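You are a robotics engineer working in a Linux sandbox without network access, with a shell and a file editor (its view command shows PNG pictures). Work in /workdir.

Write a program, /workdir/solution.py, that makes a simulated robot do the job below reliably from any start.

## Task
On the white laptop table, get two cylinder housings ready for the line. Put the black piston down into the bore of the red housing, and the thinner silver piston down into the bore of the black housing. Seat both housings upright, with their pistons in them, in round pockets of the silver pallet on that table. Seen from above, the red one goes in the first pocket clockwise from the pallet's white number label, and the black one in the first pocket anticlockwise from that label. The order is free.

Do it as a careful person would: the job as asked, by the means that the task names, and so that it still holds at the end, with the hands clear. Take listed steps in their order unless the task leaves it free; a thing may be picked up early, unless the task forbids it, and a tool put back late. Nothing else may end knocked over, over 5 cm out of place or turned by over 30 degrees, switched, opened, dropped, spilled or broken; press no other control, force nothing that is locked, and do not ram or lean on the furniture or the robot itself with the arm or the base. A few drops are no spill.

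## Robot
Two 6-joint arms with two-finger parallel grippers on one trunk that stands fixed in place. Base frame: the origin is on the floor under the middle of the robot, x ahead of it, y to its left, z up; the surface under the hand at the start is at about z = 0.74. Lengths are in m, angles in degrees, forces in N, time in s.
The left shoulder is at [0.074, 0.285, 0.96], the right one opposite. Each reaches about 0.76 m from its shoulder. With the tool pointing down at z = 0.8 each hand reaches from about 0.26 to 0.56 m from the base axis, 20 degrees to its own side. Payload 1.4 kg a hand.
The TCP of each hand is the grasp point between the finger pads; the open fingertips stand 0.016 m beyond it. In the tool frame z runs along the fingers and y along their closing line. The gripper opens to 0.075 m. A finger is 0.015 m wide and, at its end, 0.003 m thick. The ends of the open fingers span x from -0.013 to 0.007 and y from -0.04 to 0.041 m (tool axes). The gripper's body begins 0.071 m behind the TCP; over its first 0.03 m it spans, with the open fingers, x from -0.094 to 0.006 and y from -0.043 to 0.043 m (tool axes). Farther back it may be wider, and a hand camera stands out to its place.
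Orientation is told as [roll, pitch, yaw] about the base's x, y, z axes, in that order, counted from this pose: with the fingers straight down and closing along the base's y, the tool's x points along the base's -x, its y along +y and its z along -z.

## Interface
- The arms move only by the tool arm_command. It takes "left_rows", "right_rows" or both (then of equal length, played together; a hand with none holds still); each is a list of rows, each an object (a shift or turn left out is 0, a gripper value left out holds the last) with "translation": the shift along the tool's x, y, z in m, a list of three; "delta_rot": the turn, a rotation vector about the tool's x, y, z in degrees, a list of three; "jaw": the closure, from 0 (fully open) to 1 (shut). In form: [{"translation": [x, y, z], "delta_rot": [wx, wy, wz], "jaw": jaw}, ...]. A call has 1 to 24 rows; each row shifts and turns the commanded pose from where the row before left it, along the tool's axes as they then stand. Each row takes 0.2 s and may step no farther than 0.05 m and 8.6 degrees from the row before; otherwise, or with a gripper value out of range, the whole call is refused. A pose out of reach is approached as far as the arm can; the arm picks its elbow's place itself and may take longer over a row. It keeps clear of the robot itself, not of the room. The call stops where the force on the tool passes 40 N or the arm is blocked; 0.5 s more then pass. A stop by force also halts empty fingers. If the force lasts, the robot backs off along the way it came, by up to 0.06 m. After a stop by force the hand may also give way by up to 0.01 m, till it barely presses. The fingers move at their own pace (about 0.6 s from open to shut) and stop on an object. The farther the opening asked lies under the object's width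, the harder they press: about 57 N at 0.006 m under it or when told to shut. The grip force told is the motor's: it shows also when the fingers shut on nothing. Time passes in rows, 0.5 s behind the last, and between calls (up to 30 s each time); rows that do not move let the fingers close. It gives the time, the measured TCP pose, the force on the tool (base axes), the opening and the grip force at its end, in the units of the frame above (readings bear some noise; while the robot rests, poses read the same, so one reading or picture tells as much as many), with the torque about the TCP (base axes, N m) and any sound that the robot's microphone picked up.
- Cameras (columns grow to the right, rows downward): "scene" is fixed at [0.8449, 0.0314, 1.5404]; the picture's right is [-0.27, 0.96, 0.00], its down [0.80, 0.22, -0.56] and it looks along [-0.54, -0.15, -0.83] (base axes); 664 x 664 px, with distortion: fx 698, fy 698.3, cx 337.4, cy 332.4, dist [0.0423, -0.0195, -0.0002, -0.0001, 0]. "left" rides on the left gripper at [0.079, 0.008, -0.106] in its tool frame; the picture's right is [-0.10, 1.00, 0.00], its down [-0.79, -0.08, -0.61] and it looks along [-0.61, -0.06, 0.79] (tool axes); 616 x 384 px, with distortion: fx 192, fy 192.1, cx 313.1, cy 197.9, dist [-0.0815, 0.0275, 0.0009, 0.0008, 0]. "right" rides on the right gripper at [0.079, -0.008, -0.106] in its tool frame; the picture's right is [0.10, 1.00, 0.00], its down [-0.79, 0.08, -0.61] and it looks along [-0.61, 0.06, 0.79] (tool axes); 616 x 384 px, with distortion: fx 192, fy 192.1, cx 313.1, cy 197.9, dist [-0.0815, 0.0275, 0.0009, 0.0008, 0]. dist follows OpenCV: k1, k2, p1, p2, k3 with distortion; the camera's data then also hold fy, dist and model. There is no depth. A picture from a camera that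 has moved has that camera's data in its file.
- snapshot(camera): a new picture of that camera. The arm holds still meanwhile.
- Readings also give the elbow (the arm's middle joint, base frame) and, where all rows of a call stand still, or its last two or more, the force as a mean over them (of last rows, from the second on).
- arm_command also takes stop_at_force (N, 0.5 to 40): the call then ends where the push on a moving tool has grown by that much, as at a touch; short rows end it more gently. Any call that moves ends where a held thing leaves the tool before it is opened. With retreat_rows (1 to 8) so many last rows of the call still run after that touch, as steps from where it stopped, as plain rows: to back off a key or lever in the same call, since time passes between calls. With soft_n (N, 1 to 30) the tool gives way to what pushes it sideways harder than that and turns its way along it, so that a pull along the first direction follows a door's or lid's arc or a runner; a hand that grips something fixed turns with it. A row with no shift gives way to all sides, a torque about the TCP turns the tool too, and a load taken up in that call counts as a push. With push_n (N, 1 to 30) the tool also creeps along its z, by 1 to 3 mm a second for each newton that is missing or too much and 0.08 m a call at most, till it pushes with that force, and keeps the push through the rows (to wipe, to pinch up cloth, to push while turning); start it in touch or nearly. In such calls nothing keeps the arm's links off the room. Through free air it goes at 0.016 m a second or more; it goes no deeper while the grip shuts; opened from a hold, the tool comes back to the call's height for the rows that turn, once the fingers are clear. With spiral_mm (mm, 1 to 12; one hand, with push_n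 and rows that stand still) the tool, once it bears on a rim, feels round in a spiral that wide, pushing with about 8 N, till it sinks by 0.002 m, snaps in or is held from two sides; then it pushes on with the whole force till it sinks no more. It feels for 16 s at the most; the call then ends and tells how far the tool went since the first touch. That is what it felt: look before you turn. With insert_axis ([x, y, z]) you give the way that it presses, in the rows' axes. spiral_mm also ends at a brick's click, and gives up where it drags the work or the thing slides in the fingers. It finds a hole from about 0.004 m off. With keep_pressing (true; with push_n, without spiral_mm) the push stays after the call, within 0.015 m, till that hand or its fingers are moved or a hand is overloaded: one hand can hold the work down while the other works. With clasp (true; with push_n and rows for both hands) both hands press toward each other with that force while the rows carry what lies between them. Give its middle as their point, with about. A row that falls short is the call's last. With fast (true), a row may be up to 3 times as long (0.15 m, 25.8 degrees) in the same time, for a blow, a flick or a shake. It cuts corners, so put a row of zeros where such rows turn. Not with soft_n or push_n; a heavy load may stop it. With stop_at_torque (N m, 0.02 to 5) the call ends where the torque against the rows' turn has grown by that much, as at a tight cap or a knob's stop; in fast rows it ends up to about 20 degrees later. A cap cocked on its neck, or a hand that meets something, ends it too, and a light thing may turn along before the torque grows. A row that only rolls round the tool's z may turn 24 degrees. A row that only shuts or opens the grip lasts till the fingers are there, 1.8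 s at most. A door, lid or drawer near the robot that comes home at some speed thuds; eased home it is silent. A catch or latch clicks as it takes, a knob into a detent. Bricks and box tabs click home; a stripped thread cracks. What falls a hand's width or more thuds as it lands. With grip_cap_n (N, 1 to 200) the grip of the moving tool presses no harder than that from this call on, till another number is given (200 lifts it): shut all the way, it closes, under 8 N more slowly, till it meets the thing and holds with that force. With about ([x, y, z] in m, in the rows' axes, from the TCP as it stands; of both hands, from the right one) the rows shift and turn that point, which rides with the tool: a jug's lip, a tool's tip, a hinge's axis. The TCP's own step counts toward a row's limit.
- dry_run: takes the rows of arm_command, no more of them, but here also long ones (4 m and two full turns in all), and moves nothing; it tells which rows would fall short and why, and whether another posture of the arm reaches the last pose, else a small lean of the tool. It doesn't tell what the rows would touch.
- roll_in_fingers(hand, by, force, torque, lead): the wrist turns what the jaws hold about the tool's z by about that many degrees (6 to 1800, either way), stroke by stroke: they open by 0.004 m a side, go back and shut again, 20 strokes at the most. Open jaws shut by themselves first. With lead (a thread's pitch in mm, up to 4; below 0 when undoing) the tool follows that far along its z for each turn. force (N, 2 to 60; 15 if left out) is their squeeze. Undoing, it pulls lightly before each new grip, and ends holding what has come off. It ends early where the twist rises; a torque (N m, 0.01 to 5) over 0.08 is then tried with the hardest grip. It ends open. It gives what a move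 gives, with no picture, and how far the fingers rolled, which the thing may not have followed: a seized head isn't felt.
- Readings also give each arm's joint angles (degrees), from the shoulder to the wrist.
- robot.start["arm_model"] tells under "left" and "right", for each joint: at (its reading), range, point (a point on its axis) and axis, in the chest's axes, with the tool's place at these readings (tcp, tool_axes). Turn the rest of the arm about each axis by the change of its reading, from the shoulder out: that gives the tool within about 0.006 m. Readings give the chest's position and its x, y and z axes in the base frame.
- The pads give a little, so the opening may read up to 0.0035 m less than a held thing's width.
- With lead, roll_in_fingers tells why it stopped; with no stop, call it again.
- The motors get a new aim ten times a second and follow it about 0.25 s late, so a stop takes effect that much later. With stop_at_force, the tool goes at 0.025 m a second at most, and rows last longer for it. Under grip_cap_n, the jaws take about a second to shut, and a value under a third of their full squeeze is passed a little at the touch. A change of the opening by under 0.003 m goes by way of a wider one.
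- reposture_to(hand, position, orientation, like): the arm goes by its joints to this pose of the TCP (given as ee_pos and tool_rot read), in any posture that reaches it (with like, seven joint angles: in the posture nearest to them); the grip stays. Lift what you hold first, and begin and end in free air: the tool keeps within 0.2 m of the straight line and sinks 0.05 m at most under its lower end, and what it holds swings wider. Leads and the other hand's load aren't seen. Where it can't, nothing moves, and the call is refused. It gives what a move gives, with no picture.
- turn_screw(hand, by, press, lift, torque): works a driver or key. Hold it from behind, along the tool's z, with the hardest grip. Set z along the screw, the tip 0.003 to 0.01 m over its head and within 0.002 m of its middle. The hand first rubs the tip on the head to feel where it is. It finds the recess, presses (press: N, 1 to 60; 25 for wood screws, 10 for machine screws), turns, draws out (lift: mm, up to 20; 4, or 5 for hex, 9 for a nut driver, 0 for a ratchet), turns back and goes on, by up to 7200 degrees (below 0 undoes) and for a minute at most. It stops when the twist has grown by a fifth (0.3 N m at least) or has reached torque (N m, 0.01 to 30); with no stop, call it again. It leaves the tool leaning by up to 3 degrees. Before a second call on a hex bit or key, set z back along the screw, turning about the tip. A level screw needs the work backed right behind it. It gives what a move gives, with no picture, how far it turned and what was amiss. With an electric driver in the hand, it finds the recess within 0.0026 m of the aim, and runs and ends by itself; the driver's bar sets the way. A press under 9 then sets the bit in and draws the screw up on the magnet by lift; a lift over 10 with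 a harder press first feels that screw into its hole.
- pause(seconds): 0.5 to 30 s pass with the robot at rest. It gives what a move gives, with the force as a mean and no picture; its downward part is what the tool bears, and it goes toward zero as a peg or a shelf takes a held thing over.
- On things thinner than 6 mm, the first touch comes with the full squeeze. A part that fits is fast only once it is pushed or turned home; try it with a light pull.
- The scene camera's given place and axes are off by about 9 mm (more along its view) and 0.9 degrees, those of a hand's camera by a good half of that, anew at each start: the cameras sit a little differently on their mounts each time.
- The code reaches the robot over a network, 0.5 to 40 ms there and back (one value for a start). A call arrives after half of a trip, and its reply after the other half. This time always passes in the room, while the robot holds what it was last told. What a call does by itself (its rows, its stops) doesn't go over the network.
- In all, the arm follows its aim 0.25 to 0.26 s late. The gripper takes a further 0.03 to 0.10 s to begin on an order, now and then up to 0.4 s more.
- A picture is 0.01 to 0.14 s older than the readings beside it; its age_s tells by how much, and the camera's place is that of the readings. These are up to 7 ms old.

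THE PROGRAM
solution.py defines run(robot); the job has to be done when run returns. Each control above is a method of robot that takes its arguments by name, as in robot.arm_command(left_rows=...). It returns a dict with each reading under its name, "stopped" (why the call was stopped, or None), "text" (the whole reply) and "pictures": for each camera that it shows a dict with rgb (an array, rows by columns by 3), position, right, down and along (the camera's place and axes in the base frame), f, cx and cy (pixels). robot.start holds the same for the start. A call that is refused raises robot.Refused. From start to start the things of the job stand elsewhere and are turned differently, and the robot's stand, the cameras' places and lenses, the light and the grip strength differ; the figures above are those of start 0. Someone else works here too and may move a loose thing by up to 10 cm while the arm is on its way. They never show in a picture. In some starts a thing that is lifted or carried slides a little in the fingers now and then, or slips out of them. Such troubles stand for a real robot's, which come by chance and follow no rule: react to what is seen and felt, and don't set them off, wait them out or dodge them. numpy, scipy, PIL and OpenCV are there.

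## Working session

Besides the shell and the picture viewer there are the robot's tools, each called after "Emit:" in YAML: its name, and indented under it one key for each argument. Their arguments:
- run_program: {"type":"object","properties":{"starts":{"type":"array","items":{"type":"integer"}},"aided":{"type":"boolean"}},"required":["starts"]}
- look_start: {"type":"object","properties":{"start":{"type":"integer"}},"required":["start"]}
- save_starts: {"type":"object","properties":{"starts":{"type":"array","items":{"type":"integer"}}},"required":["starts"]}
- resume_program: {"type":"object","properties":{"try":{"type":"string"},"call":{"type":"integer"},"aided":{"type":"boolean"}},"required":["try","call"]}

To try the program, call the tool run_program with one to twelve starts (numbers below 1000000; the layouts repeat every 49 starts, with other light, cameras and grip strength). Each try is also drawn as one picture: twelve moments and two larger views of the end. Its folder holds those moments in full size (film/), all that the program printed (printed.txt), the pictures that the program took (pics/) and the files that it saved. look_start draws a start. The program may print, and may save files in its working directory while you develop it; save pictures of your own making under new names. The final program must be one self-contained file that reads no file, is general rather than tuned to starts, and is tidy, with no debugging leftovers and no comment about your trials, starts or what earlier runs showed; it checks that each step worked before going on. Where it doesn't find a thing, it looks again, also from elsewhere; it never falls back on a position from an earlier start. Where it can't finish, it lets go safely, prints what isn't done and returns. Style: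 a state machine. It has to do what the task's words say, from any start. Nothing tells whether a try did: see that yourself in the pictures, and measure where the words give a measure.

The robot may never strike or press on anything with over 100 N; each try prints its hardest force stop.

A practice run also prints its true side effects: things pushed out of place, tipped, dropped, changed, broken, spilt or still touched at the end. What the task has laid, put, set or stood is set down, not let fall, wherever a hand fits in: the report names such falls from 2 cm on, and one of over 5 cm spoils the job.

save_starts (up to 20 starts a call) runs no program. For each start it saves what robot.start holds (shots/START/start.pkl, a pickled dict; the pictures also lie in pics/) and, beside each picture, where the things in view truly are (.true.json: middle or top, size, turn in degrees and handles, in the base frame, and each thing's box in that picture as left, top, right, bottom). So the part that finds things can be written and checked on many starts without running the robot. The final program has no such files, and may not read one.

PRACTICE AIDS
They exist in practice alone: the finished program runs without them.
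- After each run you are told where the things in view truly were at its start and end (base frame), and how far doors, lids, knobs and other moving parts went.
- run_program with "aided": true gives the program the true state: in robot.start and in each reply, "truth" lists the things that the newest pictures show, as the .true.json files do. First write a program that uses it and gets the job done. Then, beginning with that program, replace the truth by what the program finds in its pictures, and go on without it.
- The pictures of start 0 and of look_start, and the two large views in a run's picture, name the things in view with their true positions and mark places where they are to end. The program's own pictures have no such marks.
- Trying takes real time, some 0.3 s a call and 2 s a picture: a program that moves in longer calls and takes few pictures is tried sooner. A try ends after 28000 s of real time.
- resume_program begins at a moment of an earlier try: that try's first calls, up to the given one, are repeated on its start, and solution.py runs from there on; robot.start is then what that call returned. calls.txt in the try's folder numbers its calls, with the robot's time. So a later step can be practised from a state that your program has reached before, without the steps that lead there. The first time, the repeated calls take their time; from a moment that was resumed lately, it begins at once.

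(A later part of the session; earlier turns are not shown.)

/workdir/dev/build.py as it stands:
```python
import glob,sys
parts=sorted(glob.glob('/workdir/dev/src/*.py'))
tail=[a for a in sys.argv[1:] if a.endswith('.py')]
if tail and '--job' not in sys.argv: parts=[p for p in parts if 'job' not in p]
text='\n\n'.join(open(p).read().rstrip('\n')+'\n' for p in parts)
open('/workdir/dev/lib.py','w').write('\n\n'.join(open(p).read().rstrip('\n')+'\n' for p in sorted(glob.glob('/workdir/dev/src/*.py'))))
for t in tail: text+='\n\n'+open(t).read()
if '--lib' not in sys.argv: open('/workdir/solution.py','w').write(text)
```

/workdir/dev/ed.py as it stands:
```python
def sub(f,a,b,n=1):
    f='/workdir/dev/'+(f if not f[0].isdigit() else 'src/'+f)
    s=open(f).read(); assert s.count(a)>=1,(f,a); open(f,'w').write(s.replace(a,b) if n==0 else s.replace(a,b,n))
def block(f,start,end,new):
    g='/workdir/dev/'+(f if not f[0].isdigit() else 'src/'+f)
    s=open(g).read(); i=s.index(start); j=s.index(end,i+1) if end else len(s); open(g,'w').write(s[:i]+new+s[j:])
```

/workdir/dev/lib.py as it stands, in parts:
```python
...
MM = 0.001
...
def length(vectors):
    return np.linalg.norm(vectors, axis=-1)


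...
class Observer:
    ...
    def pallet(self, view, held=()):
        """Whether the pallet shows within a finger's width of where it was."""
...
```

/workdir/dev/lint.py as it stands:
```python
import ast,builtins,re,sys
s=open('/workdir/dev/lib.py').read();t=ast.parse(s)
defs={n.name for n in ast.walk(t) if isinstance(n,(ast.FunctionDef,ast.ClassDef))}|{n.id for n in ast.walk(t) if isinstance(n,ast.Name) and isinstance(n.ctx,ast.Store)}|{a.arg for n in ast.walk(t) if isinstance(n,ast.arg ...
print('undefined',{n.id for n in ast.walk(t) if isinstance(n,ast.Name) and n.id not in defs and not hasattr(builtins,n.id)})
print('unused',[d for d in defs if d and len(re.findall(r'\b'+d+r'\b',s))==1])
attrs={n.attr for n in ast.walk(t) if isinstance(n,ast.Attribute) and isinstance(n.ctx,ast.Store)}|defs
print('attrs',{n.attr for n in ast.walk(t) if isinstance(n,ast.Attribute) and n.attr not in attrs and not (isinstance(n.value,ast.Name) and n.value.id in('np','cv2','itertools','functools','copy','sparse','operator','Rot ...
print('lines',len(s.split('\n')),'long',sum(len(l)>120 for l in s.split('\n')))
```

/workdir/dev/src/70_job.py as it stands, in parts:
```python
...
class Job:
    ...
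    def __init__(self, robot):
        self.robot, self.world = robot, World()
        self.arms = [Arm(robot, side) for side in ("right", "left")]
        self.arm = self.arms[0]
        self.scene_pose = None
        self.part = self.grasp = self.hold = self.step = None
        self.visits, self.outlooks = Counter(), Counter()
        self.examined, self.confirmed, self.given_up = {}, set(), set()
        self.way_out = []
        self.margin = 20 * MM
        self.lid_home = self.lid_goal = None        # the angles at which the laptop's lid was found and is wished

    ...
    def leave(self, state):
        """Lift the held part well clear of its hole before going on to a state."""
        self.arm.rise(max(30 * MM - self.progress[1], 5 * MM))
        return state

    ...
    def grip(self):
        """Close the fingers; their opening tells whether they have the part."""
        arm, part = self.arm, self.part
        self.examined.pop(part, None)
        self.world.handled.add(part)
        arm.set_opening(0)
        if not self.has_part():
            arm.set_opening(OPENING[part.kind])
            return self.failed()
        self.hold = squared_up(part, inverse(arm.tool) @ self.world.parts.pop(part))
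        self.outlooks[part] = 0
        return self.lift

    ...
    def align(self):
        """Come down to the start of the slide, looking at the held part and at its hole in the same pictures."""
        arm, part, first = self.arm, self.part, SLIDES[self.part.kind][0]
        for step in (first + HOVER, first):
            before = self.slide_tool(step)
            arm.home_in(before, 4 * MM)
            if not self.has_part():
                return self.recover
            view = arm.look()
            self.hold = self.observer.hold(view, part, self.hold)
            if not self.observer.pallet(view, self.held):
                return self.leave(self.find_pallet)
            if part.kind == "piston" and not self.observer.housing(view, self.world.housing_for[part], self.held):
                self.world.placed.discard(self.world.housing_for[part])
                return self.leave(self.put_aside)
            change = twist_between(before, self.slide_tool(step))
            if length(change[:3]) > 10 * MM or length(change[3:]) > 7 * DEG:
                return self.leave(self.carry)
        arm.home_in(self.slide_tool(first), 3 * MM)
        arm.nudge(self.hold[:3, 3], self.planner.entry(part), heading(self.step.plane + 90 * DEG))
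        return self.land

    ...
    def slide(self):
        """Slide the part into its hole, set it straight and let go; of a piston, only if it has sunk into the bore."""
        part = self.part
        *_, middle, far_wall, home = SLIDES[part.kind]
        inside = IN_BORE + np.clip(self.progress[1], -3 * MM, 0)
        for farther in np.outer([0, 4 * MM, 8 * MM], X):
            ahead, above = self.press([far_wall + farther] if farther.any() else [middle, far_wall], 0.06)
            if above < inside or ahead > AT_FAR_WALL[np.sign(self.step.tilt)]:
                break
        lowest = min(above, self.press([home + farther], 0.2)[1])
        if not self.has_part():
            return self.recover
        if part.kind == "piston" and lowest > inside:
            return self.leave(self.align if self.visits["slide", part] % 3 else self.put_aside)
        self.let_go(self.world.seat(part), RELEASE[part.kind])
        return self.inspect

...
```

```bash
cd /workdir/dev; cat flow.sh; grep -n "slide\|land\|align\|put_aside" ../runs/032_start178/log.txt | head -80
```

```text
#!/bin/bash
# flow.sh run from_t to_t : compact state flow
grep -E "^ *[0-9.]+ c[0-9]+|seating|discover|PRINT|STOP|part False|pallet False|housing False|piston False" /workdir/runs/$1/log.txt | awk -v a=${2:-0} -v b=${3:-99999} '/^ *[0-9.]+ c[0-9]+/{t=$1} t>=a&&t<=b' | sed -E 's/ cpu[0-9]+//; s/ +/ /g; s/ w[0-9.]+ q.*//; s/^ //; s/\.[0-9] c[0-9]+ / /; s/housing/h/g; s/piston/p/g; s/black /b/g; s/silver /s/g; s/red /r/g; s/False False False/no/; s/moved.*//; s/\[ +/[/; s/discover [a-z]+/disc/' | awk '{printf "%s|", $0} END{print ""}'
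54: 102.3 c35 align black housing r w39.1 q[35. 58. 54. 37. -3. -1.] cpu55
66: 110.6 c42 land black housing r w39.1 q[36. 58. 59. 30. -2. -1.] cpu58
67:    slide cost 1.2 tilt 8 off [-6.3  0.3 14.1] droop [-0.   0.1 -0.5 -0.  -0.1  0. ]
69: 113.0 c43 slide black housing r w39.1 q[36. 59. 61. 28. -2. -1.] cpu58
103: 148.7 c66 align red housing r w39.0 q[33. 43. 78. 40. -2. -1.] cpu65
114: 159.4 c74 land red housing r w39.0 q[33. 47. 75. 42. -1. -1.] cpu69
115:    slide cost 3.6 tilt 8 off [-9.3 -0.  14.1] droop [ 0.   0.1 -0.2  0.3 -0.1 -0.1]
117: 161.2 c75 slide red housing r w39.0 q[33. 48. 77. 39. -1. -1.] cpu69
151: 200.4 c97 align silver piston r w7.4 q[35. 55. 56. 35. -2. -0.] cpu80
164: 203.0 c100 land silver piston r w7.4 q[36. 60. 50. 38. -2. -1.] cpu83
165:    slide cost 1.1 tilt 12 off [-6.2  0.2  8.7] droop [-0.   0.1 -0.  -0.  -0.2 -0.4]
167: 206.2 c101 slide silver piston r w7.4 q[36. 61. 51. 36. -2. -1.] cpu83
211: 272.7 c129 align black piston r w7.1 q[33. 33. 95. 20. -3. -1.] cpu117
224: 286.5 c139 land black piston r w7.1 q[33. 35. 96. 19. -1. -2.] cpu119
225:    slide cost 0.2 tilt 20 off [-5.6  0.4 12.1] droop [ 0.  -0.1 -0.2  0.  -0.1 -0.2]
227: 288.2 c140 slide black piston r w7.1 q[33. 37. 97. 16. -1. -2.] cpu119
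231: 295.0 c144 align black piston r w7.1 q[ 33.  28. 110.  -2.  -1.  -2.] cpu119
238: 300.6 c148 align black piston r w7.1 q[33. 35. 91. 22. -2. -1.] cpu121
251: 311.2 c155 land black piston r w7.1 q[33. 37. 94. 17. -1. -1.] cpu124
252:    slide cost 0.2 tilt 20 off [-5.7 -0.2 10.9] droop [-0.  -0.   0.1 -0.5  0.  -0.2]
254: 313.4 c156 slide black piston r w6.7 q[33. 38. 95. 14. -1. -1.] cpu124
258: 320.4 c160 align black piston r w6.7 q[ 33.  31. 107.  -5.  -1.  -2.] cpu124
265: 326.4 c164 align black piston r w6.7 q[33. 38. 85. 24. -2. -1.] cpu125
278: 336.6 c171 land black piston r w6.7 q[32. 41. 88. 20. -2. -1.] cpu129
279:    slide cost 0.2 tilt 20 off [-7.2 -0.1  8.7] droop [-0.3 -0.  -0.2  0.   0.  -0.2]
281: 338.4 c172 slide black piston r w6.7 q[32. 42. 89. 17. -2. -1.] cpu129
285: 345.2 c176 put_aside black piston r w6.7 q[ 32.  34. 102.  -3.  -2.  -1.] cpu129
309: 372.8 c198 align black piston r w7.2 q[32. 48. 65. 46. -2. -1.] cpu134
316: 376.1 c201 align black piston r w7.2 q[33. 53. 55. 50. -2. -1.] cpu135
329: 386.3 c208 land black piston r w7.2 q[33. 54. 57. 48. -2. -1.] cpu137
330:    slide cost 0.5 tilt 20 off [-10.4   0.3   9.2] droop [-0.2 -0.2  0.5  0.2  0.1 -0.2]
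332: 387.9 c209 slide black piston r w7.2 q[33. 56. 57. 46. -2. -1.] cpu137
```

```bash
cd /workdir/dev; cat > /tmp/e.py <<'EOF'
from ed import *
sub('70_job.py', """        self.lid_home = self.lid_goal = None        # the angles""", """        self.tried_at = None                        # where the pallet stood when the held part failed to go in
        self.lid_home = self.lid_goal = None        # the angles""")
sub('70_job.py', """        self.outlooks[part] = 0
        return self.lift""", """        self.outlooks[part], self.tried_at = 0, None
        return self.lift""")
sub('70_job.py', """                return self.leave(self.find_pallet)
""", """                return self.leave(self.find_pallet)
            if self.tried_at is not None and length(self.world.pallet[:3, 3] - self.tried_at) > 6 * MM:
                return self.leave(self.put_aside)       # held as it is, the part pushes the pallet along
""")
sub('70_job.py', """lowest > inside:
            return self.leave(""", """lowest > inside:
            self.tried_at = self.world.pallet[:3, 3]
            return self.leave(""")
EOF
PYTHONPATH=.:$PYTHONPATH python /tmp/e.py; python build.py dbg.py --job; python lint.py
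```

```text
undefined set()
unused ['__str__']
attrs {'choice', 'intersection', '__name__', 'as_euler', 'min', 'tolist', 'sort', 'add', 'norm', 'svd', 'append', 'discard', 'arm_command', 'get', 'astype', 'reduce', 'swapaxes', 'snapshot', 'argmin', 'pop', 'argmax', 'sum', 'T', 'reposture_to', 'items', 'any', 'uniform', 'solve', 'mean', 'issuperset', 'ravel', 'suppress', 'lstsq', 'flat', 'clip', 'as_rotvec', 'as_matrix', 'Refused', 'inv', 'default_rng', 'max', 'normal', 'reshape'}
lines 2379 long 0
```

Emit:
run_program:
  starts: [183,184,185,186,187,188,189,190,191,192,193,194]
  aided: true

```text
start 183: the program ran to its end; ended at 234 s after 134 calls; force stops 0; side effects: none; picture: runs/033_start183/film.png
truly, at the start (base frame, m): large piston middle [0.655, -0.207, 0.752], turned 73.0 degrees; housing red top [0.624, -0.284, 0.743], turned -128.0 degrees; small piston middle [0.555, -0.308, 0.752], turned 168.0 degrees; housing black top [0.418, -0.237, 0.744], turned 133.0 degrees; large-bore housing middle [0.624, -0.284, 0.752], turned -138.0 degrees; fourth pocket of pallet 04 top [0.339, -0.176, 0.777], turned -43.0 degrees; small-bore housing middle [0.418, -0.236, 0.754], turned -133.0 degrees; second pocket of pallet 04 top [0.415, -0.095, 0.777], turned -43.0 degrees; network plug tab middle [0.379, -0.285, 0.765], turned to -0.0 degrees (shut 0.0, open 18.0); network plug middle [0.379, -0.285, 0.754], turned -137.0 degrees; carrier pallet middle [0.352, -0.112, 0.76], turned -43.0 degrees; laptop middle [0.263, -0.448, 0.752], turned -137.0 degrees; laptop lid middle [0.394, -0.588, 0.869], turned to 125.1 degrees (shut 0.0, open 135.0); large-bore housing middle [0.552, -0.41, 0.752], turned 135.0 degrees; network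 lead middle [0.55, -0.117, 0.745]
truly, at the end (base frame, m): large piston middle [0.337, -0.176, 0.792], turned 124.0 degrees; housing red top [0.338, -0.176, 0.78], turned -96.0 degrees; small piston middle [0.414, -0.096, 0.792], turned -165.0 degrees; housing black top [0.414, -0.096, 0.78], turned 132.0 degrees; large-bore housing middle [0.338, -0.176, 0.789], turned -106.0 degrees; fourth pocket of pallet 04 top [0.339, -0.176, 0.777], turned -43.0 degrees; small-bore housing middle [0.414, -0.096, 0.789], turned -134.0 degrees; second pocket of pallet 04 top [0.415, -0.095, 0.777], turned -43.0 degrees; laptop lid middle [0.394, -0.59, 0.868], turned to 125.4 degrees (shut 0.0, open 135.0); laptop middle [0.265, -0.449, 0.752], turned -137.0 degrees; network plug tab middle [0.382, -0.287, 0.765], turned to -0.0 degrees (shut 0.0, open 18.0); network plug middle [0.382, -0.286, 0.754], turned -137.0 degrees
truly, parts that move: network plug tab turns from 0 (shut) to 18 (open) degrees: -0 at the start, -0 to -0 on the way, -0 at the end; laptop lid turns from 0 (shut) to 135 (open) degrees: 125.1 at the start, 125.1 to 125.4 on the way, 125.4 at the end; air pressure knob turns from 0 (shut) to 240 (open) degrees: 180 at the start, 180 to 180 on the way, 180 at the end
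Done: both housings are in their pockets, each with its piston.

start 184: the program ran to its end; ended at 315 s after 179 calls; force stops 0; side effects: none; picture: runs/033_start184/film.png
truly, at the start (base frame, m): large piston middle [0.598, -0.219, 0.752], turned -113.0 degrees; housing red top [0.502, -0.321, 0.743], turned -73.0 degrees; small piston middle [0.413, -0.338, 0.752], turned 108.0 degrees; housing black top [0.336, -0.22, 0.743], turned 26.0 degrees; large-bore housing middle [0.502, -0.321, 0.752], turned -83.0 degrees; fourth pocket of pallet 04 top [0.246, 0.074, 0.777], turned -134.0 degrees; small-bore housing middle [0.336, -0.22, 0.752], turned 120.0 degrees; second pocket of pallet 04 top [0.327, -0.003, 0.777], turned -134.0 degrees; carrier pallet middle [0.31, 0.06, 0.76], turned -134.0 degrees; laptop lid middle [0.288, -0.553, 0.869], turned to 125.1 degrees (shut 0.0, open 135.0); network plug tab middle [0.273, -0.25, 0.765], turned to -0.0 degrees (shut 0.0, open 18.0); network lead middle [0.443, -0.081, 0.745]; network plug middle [0.273, -0.25, 0.754], turned -137.0 degrees; large-bore housing middle [0.445, -0.375, 0.752], turned 135.0 degrees; laptop middle [0.157, -0.413, 0.752], turned -137.0 degrees; charging lead middle [0.299, -0.654, 0.745]
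truly, at the end (base frame, m): large piston middle [0.247, 0.074, 0.792], turned -46.0 degrees; housing red top [0.247, 0.075, 0.78], turned -44.0 degrees; small piston middle [0.327, -0.001, 0.792], turned 163.0 degrees; housing black top [0.327, -0.001, 0.78], turned 100.0 degrees; large-bore housing middle [0.247, 0.075, 0.789], turned -54.0 degrees; fourth pocket of pallet 04 top [0.248, 0.076, 0.777], turned -133.0 degrees; small-bore housing middle [0.327, -0.001, 0.789], turned -166.0 degrees; second pocket of pallet 04 top [0.328, 0.0, 0.777], turned -133.0 degrees; laptop lid middle [0.288, -0.553, 0.869], turned to 125.1 degrees (shut 0.0, open 135.0); laptop middle [0.157, -0.413, 0.752], turned -137.0 degrees; network plug tab middle [0.273, -0.25, 0.765], turned to -0.0 degrees (shut 0.0, open 18.0); network plug middle [0.273, -0.25, 0.754], turned -137.0 degrees; large-bore housing middle [0.445, -0.375, 0.752], turned 135.0 degrees; charging lead middle [0.299, -0.654, 0.745]
truly, parts that move: laptop lid turns from 0 (shut) to 135 (open) degrees: 125.1 at the start, 125.1 to 125.1 on the way, 125.1 at the end; network plug tab turns from 0 (shut) to 18 (open) degrees: -0 at the start, -0 to -0 on the way, -0 at the end; air pressure knob turns from 0 (shut) to 240 (open) degrees: 180 at the start, 180 to 180 on the way, 180 at the end
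the black housing is not seated
Done: both housings are in their pockets, each with its piston.

start 185: the program ran to its end; ended at 734 s after 204 calls; force stops 0; side effects: none; picture: runs/033_start185/film.png
truly, at the start (base frame, m): large piston middle [0.535, 0.423, 0.752], turned -3.0 degrees; housing red top [0.639, 0.286, 0.743], turned -147.0 degrees; small piston middle [0.79, 0.244, 0.752], turned -160.0 degrees; housing black top [0.5, 0.332, 0.743], turned 42.0 degrees; large-bore housing middle [0.639, 0.286, 0.752], turned -157.0 degrees; fourth pocket of pallet 04 top [0.383, 0.045, 0.777], turned -140.0 degrees; small-bore housing middle [0.5, 0.332, 0.752], turned 136.0 degrees; second pocket of pallet 04 top [0.455, -0.039, 0.777], turned -140.0 degrees; network lead middle [0.434, 0.302, 0.745]; carrier pallet middle [0.445, 0.025, 0.76], turned -140.0 degrees; teaching pin middle [0.3, 0.581, 0.805], turned -135.0 degrees; network plug tab middle [0.604, 0.132, 0.765], turned to -0.0 degrees (shut 0.0, open 18.0); small piston middle [0.401, 0.65, 0.818], turned -135.0 degrees; network plug middle [0.603, 0.132, 0.754], turned -47.0 degrees; small piston middle [0.419, 0.668, 0.818], turned -135.0 degrees; large piston middle [0.381, 0.67, 0.818], turned -135.0 degrees
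truly, at the end (base frame, m): large piston middle [0.384, 0.043, 0.792], turned -55.0 degrees; housing red top [0.383, 0.043, 0.78], turned 149.0 degrees; small piston middle [0.79, 0.244, 0.752], turned -160.0 degrees; housing black top [0.458, -0.041, 0.78], turned -5.0 degrees; large-bore housing middle [0.383, 0.043, 0.789], turned 139.0 degrees; fourth pocket of pallet 04 top [0.383, 0.042, 0.777], turned -139.0 degrees; small-bore housing middle [0.458, -0.041, 0.789], turned 89.0 degrees; second pocket of pallet 04 top [0.457, -0.041, 0.777], turned -139.0 degrees; teaching pin middle [0.3, 0.581, 0.805], turned -135.0 degrees; network lead middle [0.434, 0.302, 0.745]
truly, parts that move: network plug tab turns from 0 (shut) to 18 (open) degrees: -0 at the start, -0 to -0 on the way, -0 at the end; laptop lid turns from 0 (shut) to 135 (open) degrees: 125.1 at the start, 125.1 to 125.1 on the way, 125.1 at the end; air pressure knob turns from 0 (shut) to 240 (open) degrees: 180 at the start, 180 to 180 on the way, 180 at the end
Not done: the silver piston is not in its place.

start 186: the program ran to its end; ended at 238 s after 133 calls; force stops 0; side effects: none; picture: runs/033_start186/film.png
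truly, at the start (base frame, m): large piston middle [0.672, -0.223, 0.752], turned -2.0 degrees; housing red top [0.534, -0.227, 0.743], turned -63.0 degrees; small piston middle [0.511, -0.327, 0.752], turned -142.0 degrees; housing black top [0.369, -0.217, 0.743], turned 74.0 degrees; large-bore housing middle [0.534, -0.227, 0.752], turned -73.0 degrees; fourth pocket of pallet 04 top [0.385, 0.018, 0.777], turned 134.0 degrees; small-bore housing middle [0.369, -0.217, 0.752], turned 168.0 degrees; second pocket of pallet 04 top [0.304, -0.059, 0.777], turned 134.0 degrees; carrier pallet middle [0.368, -0.045, 0.76], turned 134.0 degrees; network plug tab middle [0.308, -0.285, 0.765], turned to -0.0 degrees (shut 0.0, open 18.0); network plug middle [0.309, -0.285, 0.754], turned -137.0 degrees; network lead middle [0.479, -0.116, 0.746]; laptop middle [0.192, -0.448, 0.752], turned -137.0 degrees; large-bore housing middle [0.481, -0.41, 0.752], turned 135.0 degrees; laptop lid middle [0.323, -0.588, 0.869], turned to 125.1 degrees (shut 0.0, open 135.0)
truly, at the end (base frame, m): large piston middle [0.383, 0.017, 0.792], turned 37.0 degrees; housing red top [0.384, 0.018, 0.78], turned -58.0 degrees; small piston middle [0.305, -0.059, 0.792], turned -81.0 degrees; housing black top [0.305, -0.059, 0.78], turned 104.0 degrees; large-bore housing middle [0.384, 0.018, 0.789], turned -68.0 degrees; fourth pocket of pallet 04 top [0.385, 0.018, 0.777], turned 134.0 degrees; small-bore housing middle [0.305, -0.059, 0.789], turned -162.0 degrees; second pocket of pallet 04 top [0.304, -0.059, 0.777], turned 134.0 degrees; laptop lid middle [0.323, -0.588, 0.868], turned to 125.2 degrees (shut 0.0, open 135.0); laptop middle [0.192, -0.448, 0.752], turned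 -137.0 degrees; network plug tab middle [0.308, -0.285, 0.765], turned to -0.0 degrees (shut 0.0, open 18.0); network plug middle [0.309, -0.285, 0.754], turned -137.0 degrees; large-bore housing middle [0.481, -0.41, 0.752], turned 135.0 degrees
truly, parts that move: network plug tab turns from 0 (shut) to 18 (open) degrees: -0 at the start, -0 to -0 on the way, -0 at the end; laptop lid turns from 0 (shut) to 135 (open) degrees: 125.1 at the start, 125.1 to 125.2 on the way, 125.2 at the end; air pressure knob turns from 0 (shut) to 240 (open) degrees: 180 at the start, 180 to 180 on the way, 180 at the end
Done: both housings are in their pockets, each with its piston.

start 187: the program ran to its end; ended at 259 s after 144 calls; force stops 0; side effects: none; picture: runs/033_start187/film.png
truly, at the start (base frame, m): large piston middle [0.617, -0.307, 0.752], turned -141.0 degrees; housing red top [0.638, -0.143, 0.743], turned 14.0 degrees; small piston middle [0.585, -0.261, 0.752], turned 42.0 degrees; housing black top [0.568, -0.329, 0.743], turned 22.0 degrees; large-bore housing middle [0.638, -0.143, 0.752], turned 4.0 degrees; fourth pocket of pallet 04 top [0.364, 0.111, 0.777], turned -161.0 degrees; small-bore housing middle [0.568, -0.329, 0.752], turned 116.0 degrees; second pocket of pallet 04 top [0.4, 0.006, 0.777], turned -161.0 degrees; carrier pallet middle [0.414, 0.069, 0.76], turned -161.0 degrees; network plug tab middle [0.344, -0.25, 0.765], turned to -0.0 degrees (shut 0.0, open 18.0); network plug middle [0.344, -0.25, 0.754], turned -137.0 degrees; network lead middle [0.514, -0.081, 0.745]; laptop middle [0.228, -0.413, 0.752], turned -137.0 degrees; laptop lid middle [0.358, -0.553, 0.869], turned to 125.1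 degrees (shut 0.0, open 135.0); large-bore housing middle [0.516, -0.375, 0.752], turned 135.0 degrees
truly, at the end (base frame, m): large piston middle [0.364, 0.112, 0.792], turned -88.0 degrees; housing red top [0.364, 0.112, 0.78], turned 56.0 degrees; small piston middle [0.399, 0.008, 0.792], turned 79.0 degrees; housing black top [0.399, 0.008, 0.78], turned 61.0 degrees; large-bore housing middle [0.364, 0.112, 0.789], turned 46.0 degrees; fourth pocket of pallet 04 top [0.365, 0.113, 0.777], turned -162.0 degrees; small-bore housing middle [0.399, 0.008, 0.789], turned 155.0 degrees; second pocket of pallet 04 top [0.4, 0.007, 0.777], turned -162.0 degrees; laptop lid middle [0.358, -0.553, 0.869], turned to 125.1 degrees (shut 0.0, open 135.0); laptop middle [0.228, -0.413, 0.752], turned -137.0 degrees; network plug tab middle [0.344, -0.25, 0.765], turned to -0.0 degrees (shut 0.0, open 18.0); network plug middle [0.344, -0.25, 0.754], turned -137.0 degrees
truly, parts that move: network plug tab turns from 0 (shut) to 18 (open) degrees: -0 at the start, -0 to -0 on the way, -0 at the end; laptop lid turns from 0 (shut) to 135 (open) degrees: 125.1 at the start, 125.1 to 125.1 on the way, 125.1 at the end; air pressure knob turns from 0 (shut) to 240 (open) degrees: 180 at the start, 180 to 180 on the way, 180 at the end
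Done: both housings are in their pockets, each with its piston.

start 188: the program ran to its end; ended at 231 s after 129 calls; force stops 0; side effects: none; picture: runs/033_start188/film.png
truly, at the start (base frame, m): large piston middle [0.7, -0.181, 0.752], turned 85.0 degrees; housing red top [0.61, -0.229, 0.743], turned 82.0 degrees; small piston middle [0.536, -0.201, 0.752], turned -98.0 degrees; housing black top [0.49, -0.17, 0.743], turned 119.0 degrees; large-bore housing middle [0.61, -0.229, 0.752], turned 72.0 degrees; fourth pocket of pallet 04 top [0.345, 0.035, 0.777], turned 162.0 degrees; small-bore housing middle [0.49, -0.17, 0.752], turned -147.0 degrees; second pocket of pallet 04 top [0.311, -0.071, 0.777], turned 162.0 degrees; network plug tab middle [0.379, -0.215, 0.765], turned to -0.0 degrees (shut 0.0, open 18.0); network plug middle [0.379, -0.214, 0.754], turned -137.0 degrees; carrier pallet middle [0.36, -0.029, 0.76], turned 162.0 degrees; laptop lid middle [0.394, -0.518, 0.869], turned to 125.1 degrees (shut 0.0, open 135.0); large-bore housing middle [0.552, -0.339, 0.752], turned 135.0 degrees; laptop middle [0.263, -0.378, 0.752], turned -137.0 degrees; network lead middle [0.549, -0.046, 0.745]; paper sheet middle [0.792, -0.3, 0.74]
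truly, at the end (base frame, m): large piston middle [0.344, 0.034, 0.792], turned 112.0 degrees; housing red top [0.344, 0.034, 0.78], turned 124.0 degrees; small piston middle [0.311, -0.072, 0.792], turned -52.0 degrees; housing black top [0.311, -0.072, 0.78], turned 142.0 degrees; large-bore housing middle [0.344, 0.034, 0.789], turned 114.0 degrees; fourth pocket of pallet 04 top [0.345, 0.035, 0.777], turned 162.0 degrees; small-bore housing middle [0.311, -0.072, 0.789], turned -124.0 degrees; second pocket of pallet 04 top [0.311, -0.071, 0.777], turned 162.0 degrees; laptop lid middle [0.394, -0.518, 0.869], turned to 125.1 degrees (shut 0.0, open 135.0); laptop middle [0.263, -0.378, 0.752], turned -137.0 degrees; network plug tab middle [0.379, -0.215, 0.765], turned to -0.0 degrees (shut 0.0, open 18.0)
truly, parts that move: network plug tab turns from 0 (shut) to 18 (open) degrees: -0 at the start, -0 to -0 on the way, -0 at the end; laptop lid turns from 0 (shut) to 135 (open) degrees: 125.1 at the start, 125.1 to 125.1 on the way, 125.1 at the end; air pressure knob turns from 0 (shut) to 240 (open) degrees: 180 at the start, 180 to 180 on the way, 180 at the end
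Done: both housings are in their pockets, each with its piston.

start 189: the program ran to its end; ended at 1107 s after 329 calls; force stops 0; side effects: none; picture: runs/033_start189/film.png
truly, at the start (base frame, m): large piston middle [0.726, -0.059, 0.752], turned -19.0 degrees; housing red top [0.646, -0.111, 0.743], turned -135.0 degrees; small piston middle [0.52, -0.387, 0.752], turned 126.0 degrees; housing black top [0.588, -0.289, 0.743], turned 160.0 degrees; large-bore housing middle [0.646, -0.111, 0.752], turned -145.0 degrees; fourth pocket of pallet 04 top [0.441, 0.016, 0.777], turned -47.0 degrees; small-bore housing middle [0.588, -0.289, 0.752], turned -106.0 degrees; second pocket of pallet 04 top [0.522, 0.092, 0.777], turned -47.0 degrees; network plug tab middle [0.379, -0.215, 0.765], turned to -0.0 degrees (shut 0.0, open 18.0); network plug middle [0.379, -0.214, 0.754], turned -137.0 degrees; laptop middle [0.263, -0.378, 0.752], turned -137.0 degrees; large-bore housing middle [0.552, -0.339, 0.752], turned 135.0 degrees; laptop lid middle [0.394, -0.518, 0.869], turned to 125.1 degrees (shut 0.0, open 135.0); network lead middle [0.549, -0.046, 0.745]; carrier pallet middle [0.458, 0.079, 0.76], turned -47.0 degrees
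truly, at the end (base frame, m): large piston middle [0.454, 0.021, 0.792], turned 8.0 degrees; housing red top [0.454, 0.021, 0.78], turned -116.0 degrees; small piston middle [0.526, 0.098, 0.805], turned 112.0 degrees; housing black top [0.531, 0.103, 0.78], turned -153.0 degrees; large-bore housing middle [0.454, 0.021, 0.789], turned -126.0 degrees; fourth pocket of pallet 04 top [0.455, 0.021, 0.777], turned -43.0 degrees; small-bore housing middle [0.531, 0.103, 0.789], turned -59.0 degrees; second pocket of pallet 04 top [0.53, 0.103, 0.777], turned -43.0 degrees; laptop lid middle [0.395, -0.519, 0.867], turned to 126.4 degrees (shut 0.0, open 135.0); laptop middle [0.263, -0.378, 0.752], turned -137.0 degrees; network plug tab middle [0.379, -0.215, 0.765], turned to -0.0 degrees (shut 0.0, open 18.0)
truly, parts that move: network plug tab turns from 0 (shut) to 18 (open) degrees: -0 at the start, -0 to -0 on the way, -0 at the end; laptop lid turns from 0 (shut) to 135 (open) degrees: 125.1 at the start, 81.1 to 126.4 on the way, 126.4 at the end; air pressure knob turns from 0 (shut) to 240 (open) degrees: 180 at the start, 180 to 180 on the way, 180 at the end
the silver piston is not seated
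Not done: the silver piston is not in its place.

start 190: the program ran to its end; ended at 372 s after 173 calls; force stops 0; side effects: none; picture: runs/033_start190/film.png
truly, at the start (base frame, m): large piston middle [0.681, -0.257, 0.752], turned 155.0 degrees; housing red top [0.59, -0.295, 0.743], turned 39.0 degrees; small piston middle [0.518, -0.48, 0.752], turned -155.0 degrees; housing black top [0.459, -0.245, 0.743], turned -116.0 degrees; large-bore housing middle [0.59, -0.295, 0.752], turned 29.0 degrees; fourth pocket of pallet 04 top [0.415, 0.091, 0.777], turned 130.0 degrees; small-bore housing middle [0.459, -0.245, 0.752], turned -22.0 degrees; second pocket of pallet 04 top [0.33, 0.02, 0.777], turned 130.0 degrees; carrier pallet middle [0.394, 0.029, 0.76], turned 130.0 degrees; network plug tab middle [0.379, -0.285, 0.765], turned to -0.0 degrees (shut 0.0, open 18.0); network plug middle [0.379, -0.285, 0.754], turned -137.0 degrees; laptop middle [0.263, -0.448, 0.752], turned -137.0 degrees; laptop lid middle [0.394, -0.588, 0.869], turned to 125.1 degrees (shut 0.0, open 135.0); network lead middle [0.549, -0.116, 0.745]; large-bore housing middle [0.552, -0.41, 0.752], turned 135.0 degrees
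truly, at the end (base frame, m): large piston middle [0.415, 0.09, 0.792], turned -162.0 degrees; housing red top [0.415, 0.09, 0.78], turned 88.0 degrees; small piston middle [0.329, 0.02, 0.792], turned -141.0 degrees; housing black top [0.329, 0.02, 0.78], turned -62.0 degrees; large-bore housing middle [0.415, 0.09, 0.789], turned 78.0 degrees; fourth pocket of pallet 04 top [0.415, 0.091, 0.777], turned 130.0 degrees; small-bore housing middle [0.329, 0.02, 0.789], turned 32.0 degrees; second pocket of pallet 04 top [0.33, 0.02, 0.777], turned 130.0 degrees; laptop lid middle [0.396, -0.591, 0.866], turned to 127.1 degrees (shut 0.0, open 135.0); laptop middle [0.263, -0.448, 0.752], turned -137.0 degrees; network plug tab middle [0.379, -0.285, 0.765], turned to -0.0 degrees (shut 0.0, open 18.0); network plug middle [0.379, -0.285, 0.754], turned -137.0 degrees
truly, parts that move: network plug tab turns from 0 (shut) to 18 (open) degrees: -0 at the start, -0 to -0 on the way, -0 at the end; laptop lid turns from 0 (shut) to 135 (open) degrees: 125.1 at the start, 81.2 to 127.2 on the way, 127.1 at the end; air pressure knob turns from 0 (shut) to 240 (open) degrees: 180 at the start, 180 to 180 on the way, 180 at the end
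Done: both housings are in their pockets, each with its piston.

start 191: the program ran to its end; ended at 343 s after 180 calls; force stops 0; side effects: none; picture: runs/033_start191/film.png
truly, at the start (base frame, m): large piston middle [0.554, -0.272, 0.752], turned 47.0 degrees; housing red top [0.612, -0.131, 0.743], turned 105.0 degrees; small piston middle [0.511, -0.375, 0.752], turned 0.0 degrees; housing black top [0.4, -0.131, 0.75], turned -90.0 degrees; large-bore housing middle [0.612, -0.131, 0.752], turned 95.0 degrees; fourth pocket of pallet 04 top [0.456, 0.038, 0.777], turned 32.0 degrees; small-bore housing middle [0.4, -0.134, 0.759], turned 3.0 degrees; second pocket of pallet 04 top [0.398, 0.133, 0.777], turned 32.0 degrees; network plug tab middle [0.308, -0.215, 0.765], turned to -0.0 degrees (shut 0.0, open 18.0); network plug middle [0.309, -0.214, 0.754], turned -137.0 degrees; large-bore housing middle [0.481, -0.339, 0.752], turned 135.0 degrees; laptop lid middle [0.323, -0.518, 0.869], turned to 125.1 degrees (shut 0.0, open 135.0); laptop middle [0.192, -0.378, 0.752], turned -137.0 degrees; carrier pallet middle [0.397, 0.068, 0.76], turned 32.0 degrees; network lead middle [0.481, -0.049, 0.746]; paper sheet middle [0.721, -0.3, 0.74]
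truly, at the end (base frame, m): large piston middle [0.456, 0.038, 0.792], turned 82.0 degrees; housing red top [0.456, 0.038, 0.78], turned 130.0 degrees; small piston middle [0.397, 0.132, 0.792], turned 135.0 degrees; housing black top [0.397, 0.132, 0.78], turned -14.0 degrees; large-bore housing middle [0.456, 0.038, 0.789], turned 120.0 degrees; fourth pocket of pallet 04 top [0.456, 0.038, 0.777], turned 32.0 degrees; small-bore housing middle [0.397, 0.132, 0.789], turned 80.0 degrees; second pocket of pallet 04 top [0.398, 0.133, 0.777], turned 32.0 degrees; laptop lid middle [0.327, -0.525, 0.865], turned to 128.0 degrees (shut 0.0, open 135.0); laptop middle [0.197, -0.378, 0.752], turned -138.0 degrees; network plug tab middle [0.316, -0.218, 0.765], turned to -0.0 degrees (shut 0.0, open 18.0); network plug middle [0.317, -0.218, 0.754], turned -138.0 degrees; large-bore housing middle [0.481, -0.339, 0.752], turned 135.0 degrees
truly, parts that move: network plug tab turns from 0 (shut) to 18 (open) degrees: -0 at the start, -0 to -0 on the way, -0 at the end; laptop lid turns from 0 (shut) to 135 (open) degrees: 125.1 at the start, 125.1 to 128 on the way, 128 at the end; air pressure knob turns from 0 (shut) to 240 (open) degrees: 180 at the start, 180 to 180 on the way, 180 at the end
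put_aside: something holds the arm back
recover: something holds the arm back
Done: both housings are in their pockets, each with its piston.

start 192: the program ran to its end; ended at 229 s after 134 calls; force stops 0; side effects: none; picture: runs/033_start192/film.png
truly, at the start (base frame, m): large piston middle [0.651, -0.262, 0.752], turned 15.0 degrees; housing red top [0.507, -0.299, 0.743], turned 141.0 degrees; small piston middle [0.588, -0.329, 0.752], turned 89.0 degrees; housing black top [0.52, -0.205, 0.743], turned -109.0 degrees; large-bore housing middle [0.507, -0.299, 0.752], turned 131.0 degrees; fourth pocket of pallet 04 top [0.381, -0.166, 0.777], turned -45.0 degrees; small-bore housing middle [0.52, -0.205, 0.752], turned -15.0 degrees; second pocket of pallet 04 top [0.46, -0.088, 0.777], turned -45.0 degrees; network plug tab middle [0.379, -0.285, 0.765], turned to -0.0 degrees (shut 0.0, open 18.0); network plug middle [0.379, -0.285, 0.754], turned -137.0 degrees; laptop lid middle [0.394, -0.588, 0.869], turned to 125.1 degrees (shut 0.0, open 135.0); laptop middle [0.263, -0.448, 0.752], turned -137.0 degrees; carrier pallet middle [0.397, -0.103, 0.76], turned -45.0 degrees; large-bore housing middle [0.552, -0.41, 0.752], turned 135.0 degrees; network lead middle [0.549, -0.116, 0.745]; paper sheet middle [0.792, -0.371, 0.74]
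truly, at the end (base frame, m): large piston middle [0.381, -0.166, 0.792], turned 45.0 degrees; housing red top [0.38, -0.166, 0.78], turned 163.0 degrees; small piston middle [0.459, -0.088, 0.792], turned 115.0 degrees; housing black top [0.46, -0.087, 0.78], turned -93.0 degrees; large-bore housing middle [0.38, -0.166, 0.789], turned 153.0 degrees; fourth pocket of pallet 04 top [0.381, -0.166, 0.777], turned -45.0 degrees; small-bore housing middle [0.46, -0.087, 0.789], turned 1.0 degrees; second pocket of pallet 04 top [0.46, -0.088, 0.777], turned -45.0 degrees; laptop lid middle [0.394, -0.588, 0.869], turned to 125.1 degrees (shut 0.0, open 135.0); laptop middle [0.263, -0.448, 0.752], turned -137.0 degrees; network plug tab middle [0.379, -0.285, 0.765], turned to -0.0 degrees (shut 0.0, open 18.0); network plug middle [0.379, -0.285, 0.754], turned -137.0 degrees
truly, parts that move: network plug tab turns from 0 (shut) to 18 (open) degrees: -0 at the start, -0 to -0 on the way, -0 at the end; laptop lid turns from 0 (shut) to 135 (open) degrees: 125.1 at the start, 125.1 to 125.1 on the way, 125.1 at the end; air pressure knob turns from 0 (shut) to 240 (open) degrees: 180 at the start, 180 to 180 on the way, 180 at the end
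Done: both housings are in their pockets, each with its piston.

start 193: the program ran to its end; ended at 470 s after 209 calls; force stops 0; side effects: none; picture: runs/033_start193/film.png
truly, at the start (base frame, m): large piston middle [0.709, -0.217, 0.752], turned 174.0 degrees; housing red top [0.621, -0.339, 0.743], turned 120.0 degrees; small piston middle [0.519, -0.481, 0.752], turned 96.0 degrees; housing black top [0.377, -0.189, 0.743], turned 161.0 degrees; large-bore housing middle [0.621, -0.339, 0.752], turned 110.0 degrees; fourth pocket of pallet 04 top [0.437, 0.091, 0.777], turned 171.0 degrees; small-bore housing middle [0.377, -0.189, 0.752], turned -105.0 degrees; second pocket of pallet 04 top [0.419, -0.018, 0.777], turned 171.0 degrees; carrier pallet middle [0.462, 0.03, 0.76], turned 171.0 degrees; network plug tab middle [0.379, -0.285, 0.765], turned to -0.0 degrees (shut 0.0, open 18.0); network plug middle [0.379, -0.285, 0.754], turned -137.0 degrees; laptop middle [0.263, -0.448, 0.752], turned -137.0 degrees; network lead middle [0.549, -0.116, 0.745]; laptop lid middle [0.394, -0.588, 0.869], turned to 125.1 degrees (shut 0.0, open 135.0); large-bore housing middle [0.552, -0.41, 0.752], turned 135.0 degrees
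truly, at the end (base frame, m): large piston middle [0.437, 0.091, 0.792], turned -148.0 degrees; housing red top [0.437, 0.091, 0.78], turned 169.0 degrees; small piston middle [0.421, -0.018, 0.792], turned 111.0 degrees; housing black top [0.421, -0.018, 0.78], turned 179.0 degrees; large-bore housing middle [0.437, 0.091, 0.789], turned 159.0 degrees; fourth pocket of pallet 04 top [0.438, 0.092, 0.777], turned 171.0 degrees; small-bore housing middle [0.421, -0.018, 0.789], turned -87.0 degrees; second pocket of pallet 04 top [0.42, -0.018, 0.777], turned 171.0 degrees; laptop lid middle [0.396, -0.591, 0.866], turned to 126.9 degrees (shut 0.0, open 135.0); laptop middle [0.263, -0.448, 0.752], turned -137.0 degrees; network plug tab middle [0.379, -0.285, 0.765], turned to -0.0 degrees (shut 0.0, open 18.0); network plug middle [0.379, -0.285, 0.754], turned -137.0 degrees
truly, parts that move: network plug tab turns from 0 (shut) to 18 (open) degrees: -0 at the start, -0 to -0 on the way, -0 at the end; laptop lid turns from 0 (shut) to 135 (open) degrees: 125.1 at the start, 81.5 to 126.9 on the way, 126.9 at the end; air pressure knob turns from 0 (shut) to 240 (open) degrees: 180 at the start, 180 to 180 on the way, 180 at the end
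Done: both housings are in their pockets, each with its piston.

start 194: the program ran to its end; ended at 552 s after 213 calls; force stops 0; side effects: none; picture: runs/033_start194/film.png
truly, at the start (base frame, m): large piston middle [0.624, -0.069, 0.752], turned -151.0 degrees; housing red top [0.637, -0.152, 0.743], turned 170.0 degrees; small piston middle [0.438, -0.416, 0.752], turned -40.0 degrees; housing black top [0.468, -0.095, 0.743], turned -85.0 degrees; large-bore housing middle [0.637, -0.152, 0.752], turned 160.0 degrees; fourth pocket of pallet 04 top [0.405, 0.142, 0.777], turned 134.0 degrees; small-bore housing middle [0.468, -0.095, 0.752], turned 9.0 degrees; second pocket of pallet 04 top [0.325, 0.065, 0.777], turned 134.0 degrees; network plug tab middle [0.308, -0.215, 0.765], turned to -0.0 degrees (shut 0.0, open 18.0); carrier pallet middle [0.388, 0.078, 0.76], turned 134.0 degrees; network plug middle [0.309, -0.214, 0.754], turned -137.0 degrees; laptop middle [0.192, -0.378, 0.752], turned -137.0 degrees; network lead middle [0.479, -0.046, 0.745]; laptop lid middle [0.323, -0.518, 0.869], turned to 125.1 degrees (shut 0.0, open 135.0); large-bore housing middle [0.481, -0.339, 0.752], turned 135.0 degrees
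truly, at the end (base frame, m): large piston middle [0.404, 0.141, 0.792], turned -132.0 degrees; housing red top [0.405, 0.141, 0.78], turned -150.0 degrees; small piston middle [0.325, 0.064, 0.792], turned -10.0 degrees; housing black top [0.325, 0.064, 0.78], turned -59.0 degrees; large-bore housing middle [0.405, 0.141, 0.789], turned -160.0 degrees; fourth pocket of pallet 04 top [0.405, 0.142, 0.777], turned 134.0 degrees; small-bore housing middle [0.325, 0.064, 0.789], turned 35.0 degrees; second pocket of pallet 04 top [0.325, 0.065, 0.777], turned 134.0 degrees; laptop lid middle [0.323, -0.518, 0.868], turned to 125.6 degrees (shut 0.0, open 135.0); laptop middle [0.192, -0.378, 0.752], turned -137.0 degrees; network plug middle [0.309, -0.214, 0.754], turned -137.0 degrees; charging lead middle [0.334, -0.618, 0.745]; large-bore housing middle [0.481, -0.339, 0.752], turned 135.0 degrees
truly, parts that move: network plug tab turns from 0 (shut) to 18 (open) degrees: -0 at the start, -0 to -0 on the way, -0 at the end; laptop lid turns from 0 (shut) to 135 (open) degrees: 125.1 at the start, 78.6 to 125.6 on the way, 125.6 at the end; air pressure knob turns from 0 (shut) to 240 (open) degrees: 180 at the start, 180 to 180 on the way, 180 at the end
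Done: both housings are in their pockets, each with its piston.
```

```bash
cd /workdir/dev; ./flow.sh 033_start189 150 | cut -c1-6000
```

```text
160 land rh r|161 slide rh r|168 inspect rh r|seating 0.87 TRUE [-1. 0. 12.] t0|171 choose rh r|171 examine sp r|part False |179 search sp r|disc no|179 search sp r|disc no|187 search sp r|disc no|204 search sp r|disc no|221 search sp r|disc no|233 search sp r|disc no|242 search sp r|disc no|254 search sp r|disc no|263 search sp r|disc no|270 search sp r|disc no|282 search sp r|disc no|296 search sp r|296 tip_lid sp r|296 choose sp r|296 sight_lid sp r|309 swing_lid sp r|334 sight_lid sp r|341 choose sp r|341 examine sp r|part False |359 search sp r|disc no|359 search sp r|disc no|369 search sp r|disc True [519.9 -367. 740. ] 0|387 choose sp r|387 approach sp r|428 grip sp r|431 lift sp r|433 carry sp r|444 align sp r|458 land sp r|460 slide sp r|468 inspect sp r|seating 0.90 TRUE [1. 0. 12.] t0|p False (array([1., -1., 7.]), 11.4) TRUE [-4. -5. 28.] t47|seating 0.89 TRUE [1. 0. 12.] t0|p False (array([1., -1., 7.]), 6.7) TRUE [-4. -5. 28.] t47|seating -0.50 TRUE [1. 0. 12.] t0|p False (array([-1. , 0.5, 7. ]), 12.4) TRUE [-4. -5. 28.] t47|seating 0.64 TRUE [1. 0. 12.] t0|p False (array([-1., 1., 3.]), 5.4) TRUE [-4. -5. 28.] t47|PRINT the sp is not seated|482 search sp r|disc no|482 search sp r|disc no|497 search sp r|disc True [522.6 110.4 811.8] 104|513 choose sp r|535 calibrate sp l|551 choose sp l|551 examine sp l|part False |561 search sp l|disc no|581 search sp r|disc no|593 search sp r|disc no|601 search sp r|disc no|617 search sp r|disc no|626 search sp r|disc no|634 search sp r|disc no|645 search sp r|disc no|658 search sp r|disc no|658 search sp r|disc True [521.2 129.9 807.2] 41|682 choose sp l|682 approach sp l|699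 choose sp l|699 approach sp l|part False |714 search sp l|disc True [521.8 111.9 810.4] 101|726 choose sp l|726 examine sp l|749 choose sp l|749 approach sp l|783 choose sp l|783 examine sp l|part False |796 search sp l|disc no|814 search sp r|disc no|828 search sp r|disc no|837 search sp r|disc no|853 search sp r|disc no|862 search sp r|disc no|872 search sp r|disc True [722.6 -377. 740. ] 0|885 choose sp r|885 examine sp r|893 choose sp r|893 examine bp r|927 choose bp r|927 approach bp r|part False |971 examine bp r|974 choose bp r|974 approach bp r|1012 grip bp r|1015 lift bp r|1017 carry bp r|1021 align bp r|1026 land bp r|1028 slide bp r|1035 inspect bp r|seating 0.72 TRUE [-1. 0. 12.] t0|1037 choose bp r|1037 give_up sp r|1037 choose sp r|1037 inspect bh r|seating 1.00 TRUE [1. 0. 12.] t0|1061 choose bh r|1061 sight_lid None r|1072 swing_lid None r|1096 sight_lid None r|1103 choose None r|1103 finish None r|PRINT Not done: the sp is not in its place.|
```

```bash
cd /workdir/dev; ./flow.sh 033_start191 | cut -c1-3000; ./flow.sh 033_start184 | cut -c1-2000
```

```text
0 survey None r|disc True [625.9 -143.7 740. ] 0|disc True [413.6 -143.4 746.6] 19|disc True [496.5 -352.6 740. ] 0|disc True [568.9 -285.1 740. ] 0|disc True [526.3 -387.2 740. ] 0|7 choose None r|7 calibrate bh r|55 choose bh r|55 approach bh r|84 grip bh r|88 lift bh r|90 carry bh r|90 put_aside bh r|PRINT put_aside: something holds the arm back|94 recover bh r|PRINT recover: something holds the arm back|97 recover bh r|101 carry bh r|106 align bh r|110 land bh r|113 slide bh r|121 inspect bh r|seating 0.76 TRUE [-1. 0. 12.] t0|122 choose bh r|122 approach rh r|137 grip rh r|141 lift rh r|143 carry rh r|143 put_aside rh r|152 choose rh r|152 approach rh r|162 grip rh r|165 lift rh r|167 carry rh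 r|171 align rh r|177 land rh r|179 slide rh r|185 inspect rh r|seating 0.60 TRUE [0. 1. 12.] t0|187 choose rh r|187 approach sp r|part False |208 examine sp r|part False |212 search sp r|disc True [500.5 -444. 740. ] 0|212 choose sp r|212 examine sp r|223 choose sp r|223 approach sp r|238 grip sp r|242 lift sp r|244 carry sp r|253 align sp r|259 land sp r|260 slide sp r|268 inspect sp r|seating 0.39 TRUE [-1. -1. 12.] t0|270 choose sp r|270 approach bp r|288 grip bp r|291 lift bp r|293 carry bp r|298 align bp r|309 land bp r|311 slide bp r|323 inspect bp r|seating 0.52 TRUE [0. 0. 12.] t0|325 choose bp r|325 inspect sp r|seating 0.36 TRUE [-1. -1. 12.] t0|329 choose sp r|329 finish None r|PRINT Done: both hs are in their pockets, each with its p.|
0 survey None r|disc True [509.4 -313.7 740. ] 0|disc True [343.2 -213.4 740. ] 0|disc True [453.2 -366.7 740. ] 0|disc True [604.6 -212. 740. ] 0|disc True [420.4 -330.7 740. ] 0|7 choose None r|7 calibrate rh r|46 choose rh r|46 approach rh r|65 grip rh r|68 lift rh r|70 carry rh r|78 align rh r|87 land rh r|89 slide rh r|97 inspect rh r|seating 0.57 TRUE [0. 0. 12.] t0|101 choose rh r|101 approach bh r|119 grip bh r|122 lift bh r|125 carry bh r|130 align bh r|141 land bh r|143 slide bh r|151 inspect bh r|seating -0.66 TRUE [0. 0. 15.] t7|seating -0.91 TRUE [0. 0. 15.] t7|PRINT the bh is not seated|158 choose bh r|158 approach bh r|173 grip bh r|177 lift bh r|180 carry bh r|182 align bh r|190 land bh r|191 slide bh r|200 inspect bh r|seating 0.52 TRUE [0. 1. 12.] t0|202 choose bh r|202 approach bp r|217 grip bp r|220 lift bp r|222 carry bp r|229 align bp r|241 land bp r|243 slide bp r|251 inspect bp r|seating 0.62 TRUE [-1. -1. 12.] t0|253 choose bp r|253 approach sp r|271 grip sp r|274 lift sp r|276 carry sp r|281 align sp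 r|285 land sp r|288 slide sp r|296 inspect sp r|seating 0.53 TRUE [-1. -1. 12.] t0|298 choose sp r|298 inspect bp r|seating 0.66 TRUE [-1. -1. 12.] t0|302 choose bp r|302 finish None r|PRINT Done: both hs are in their pockets, each with its p.|
```

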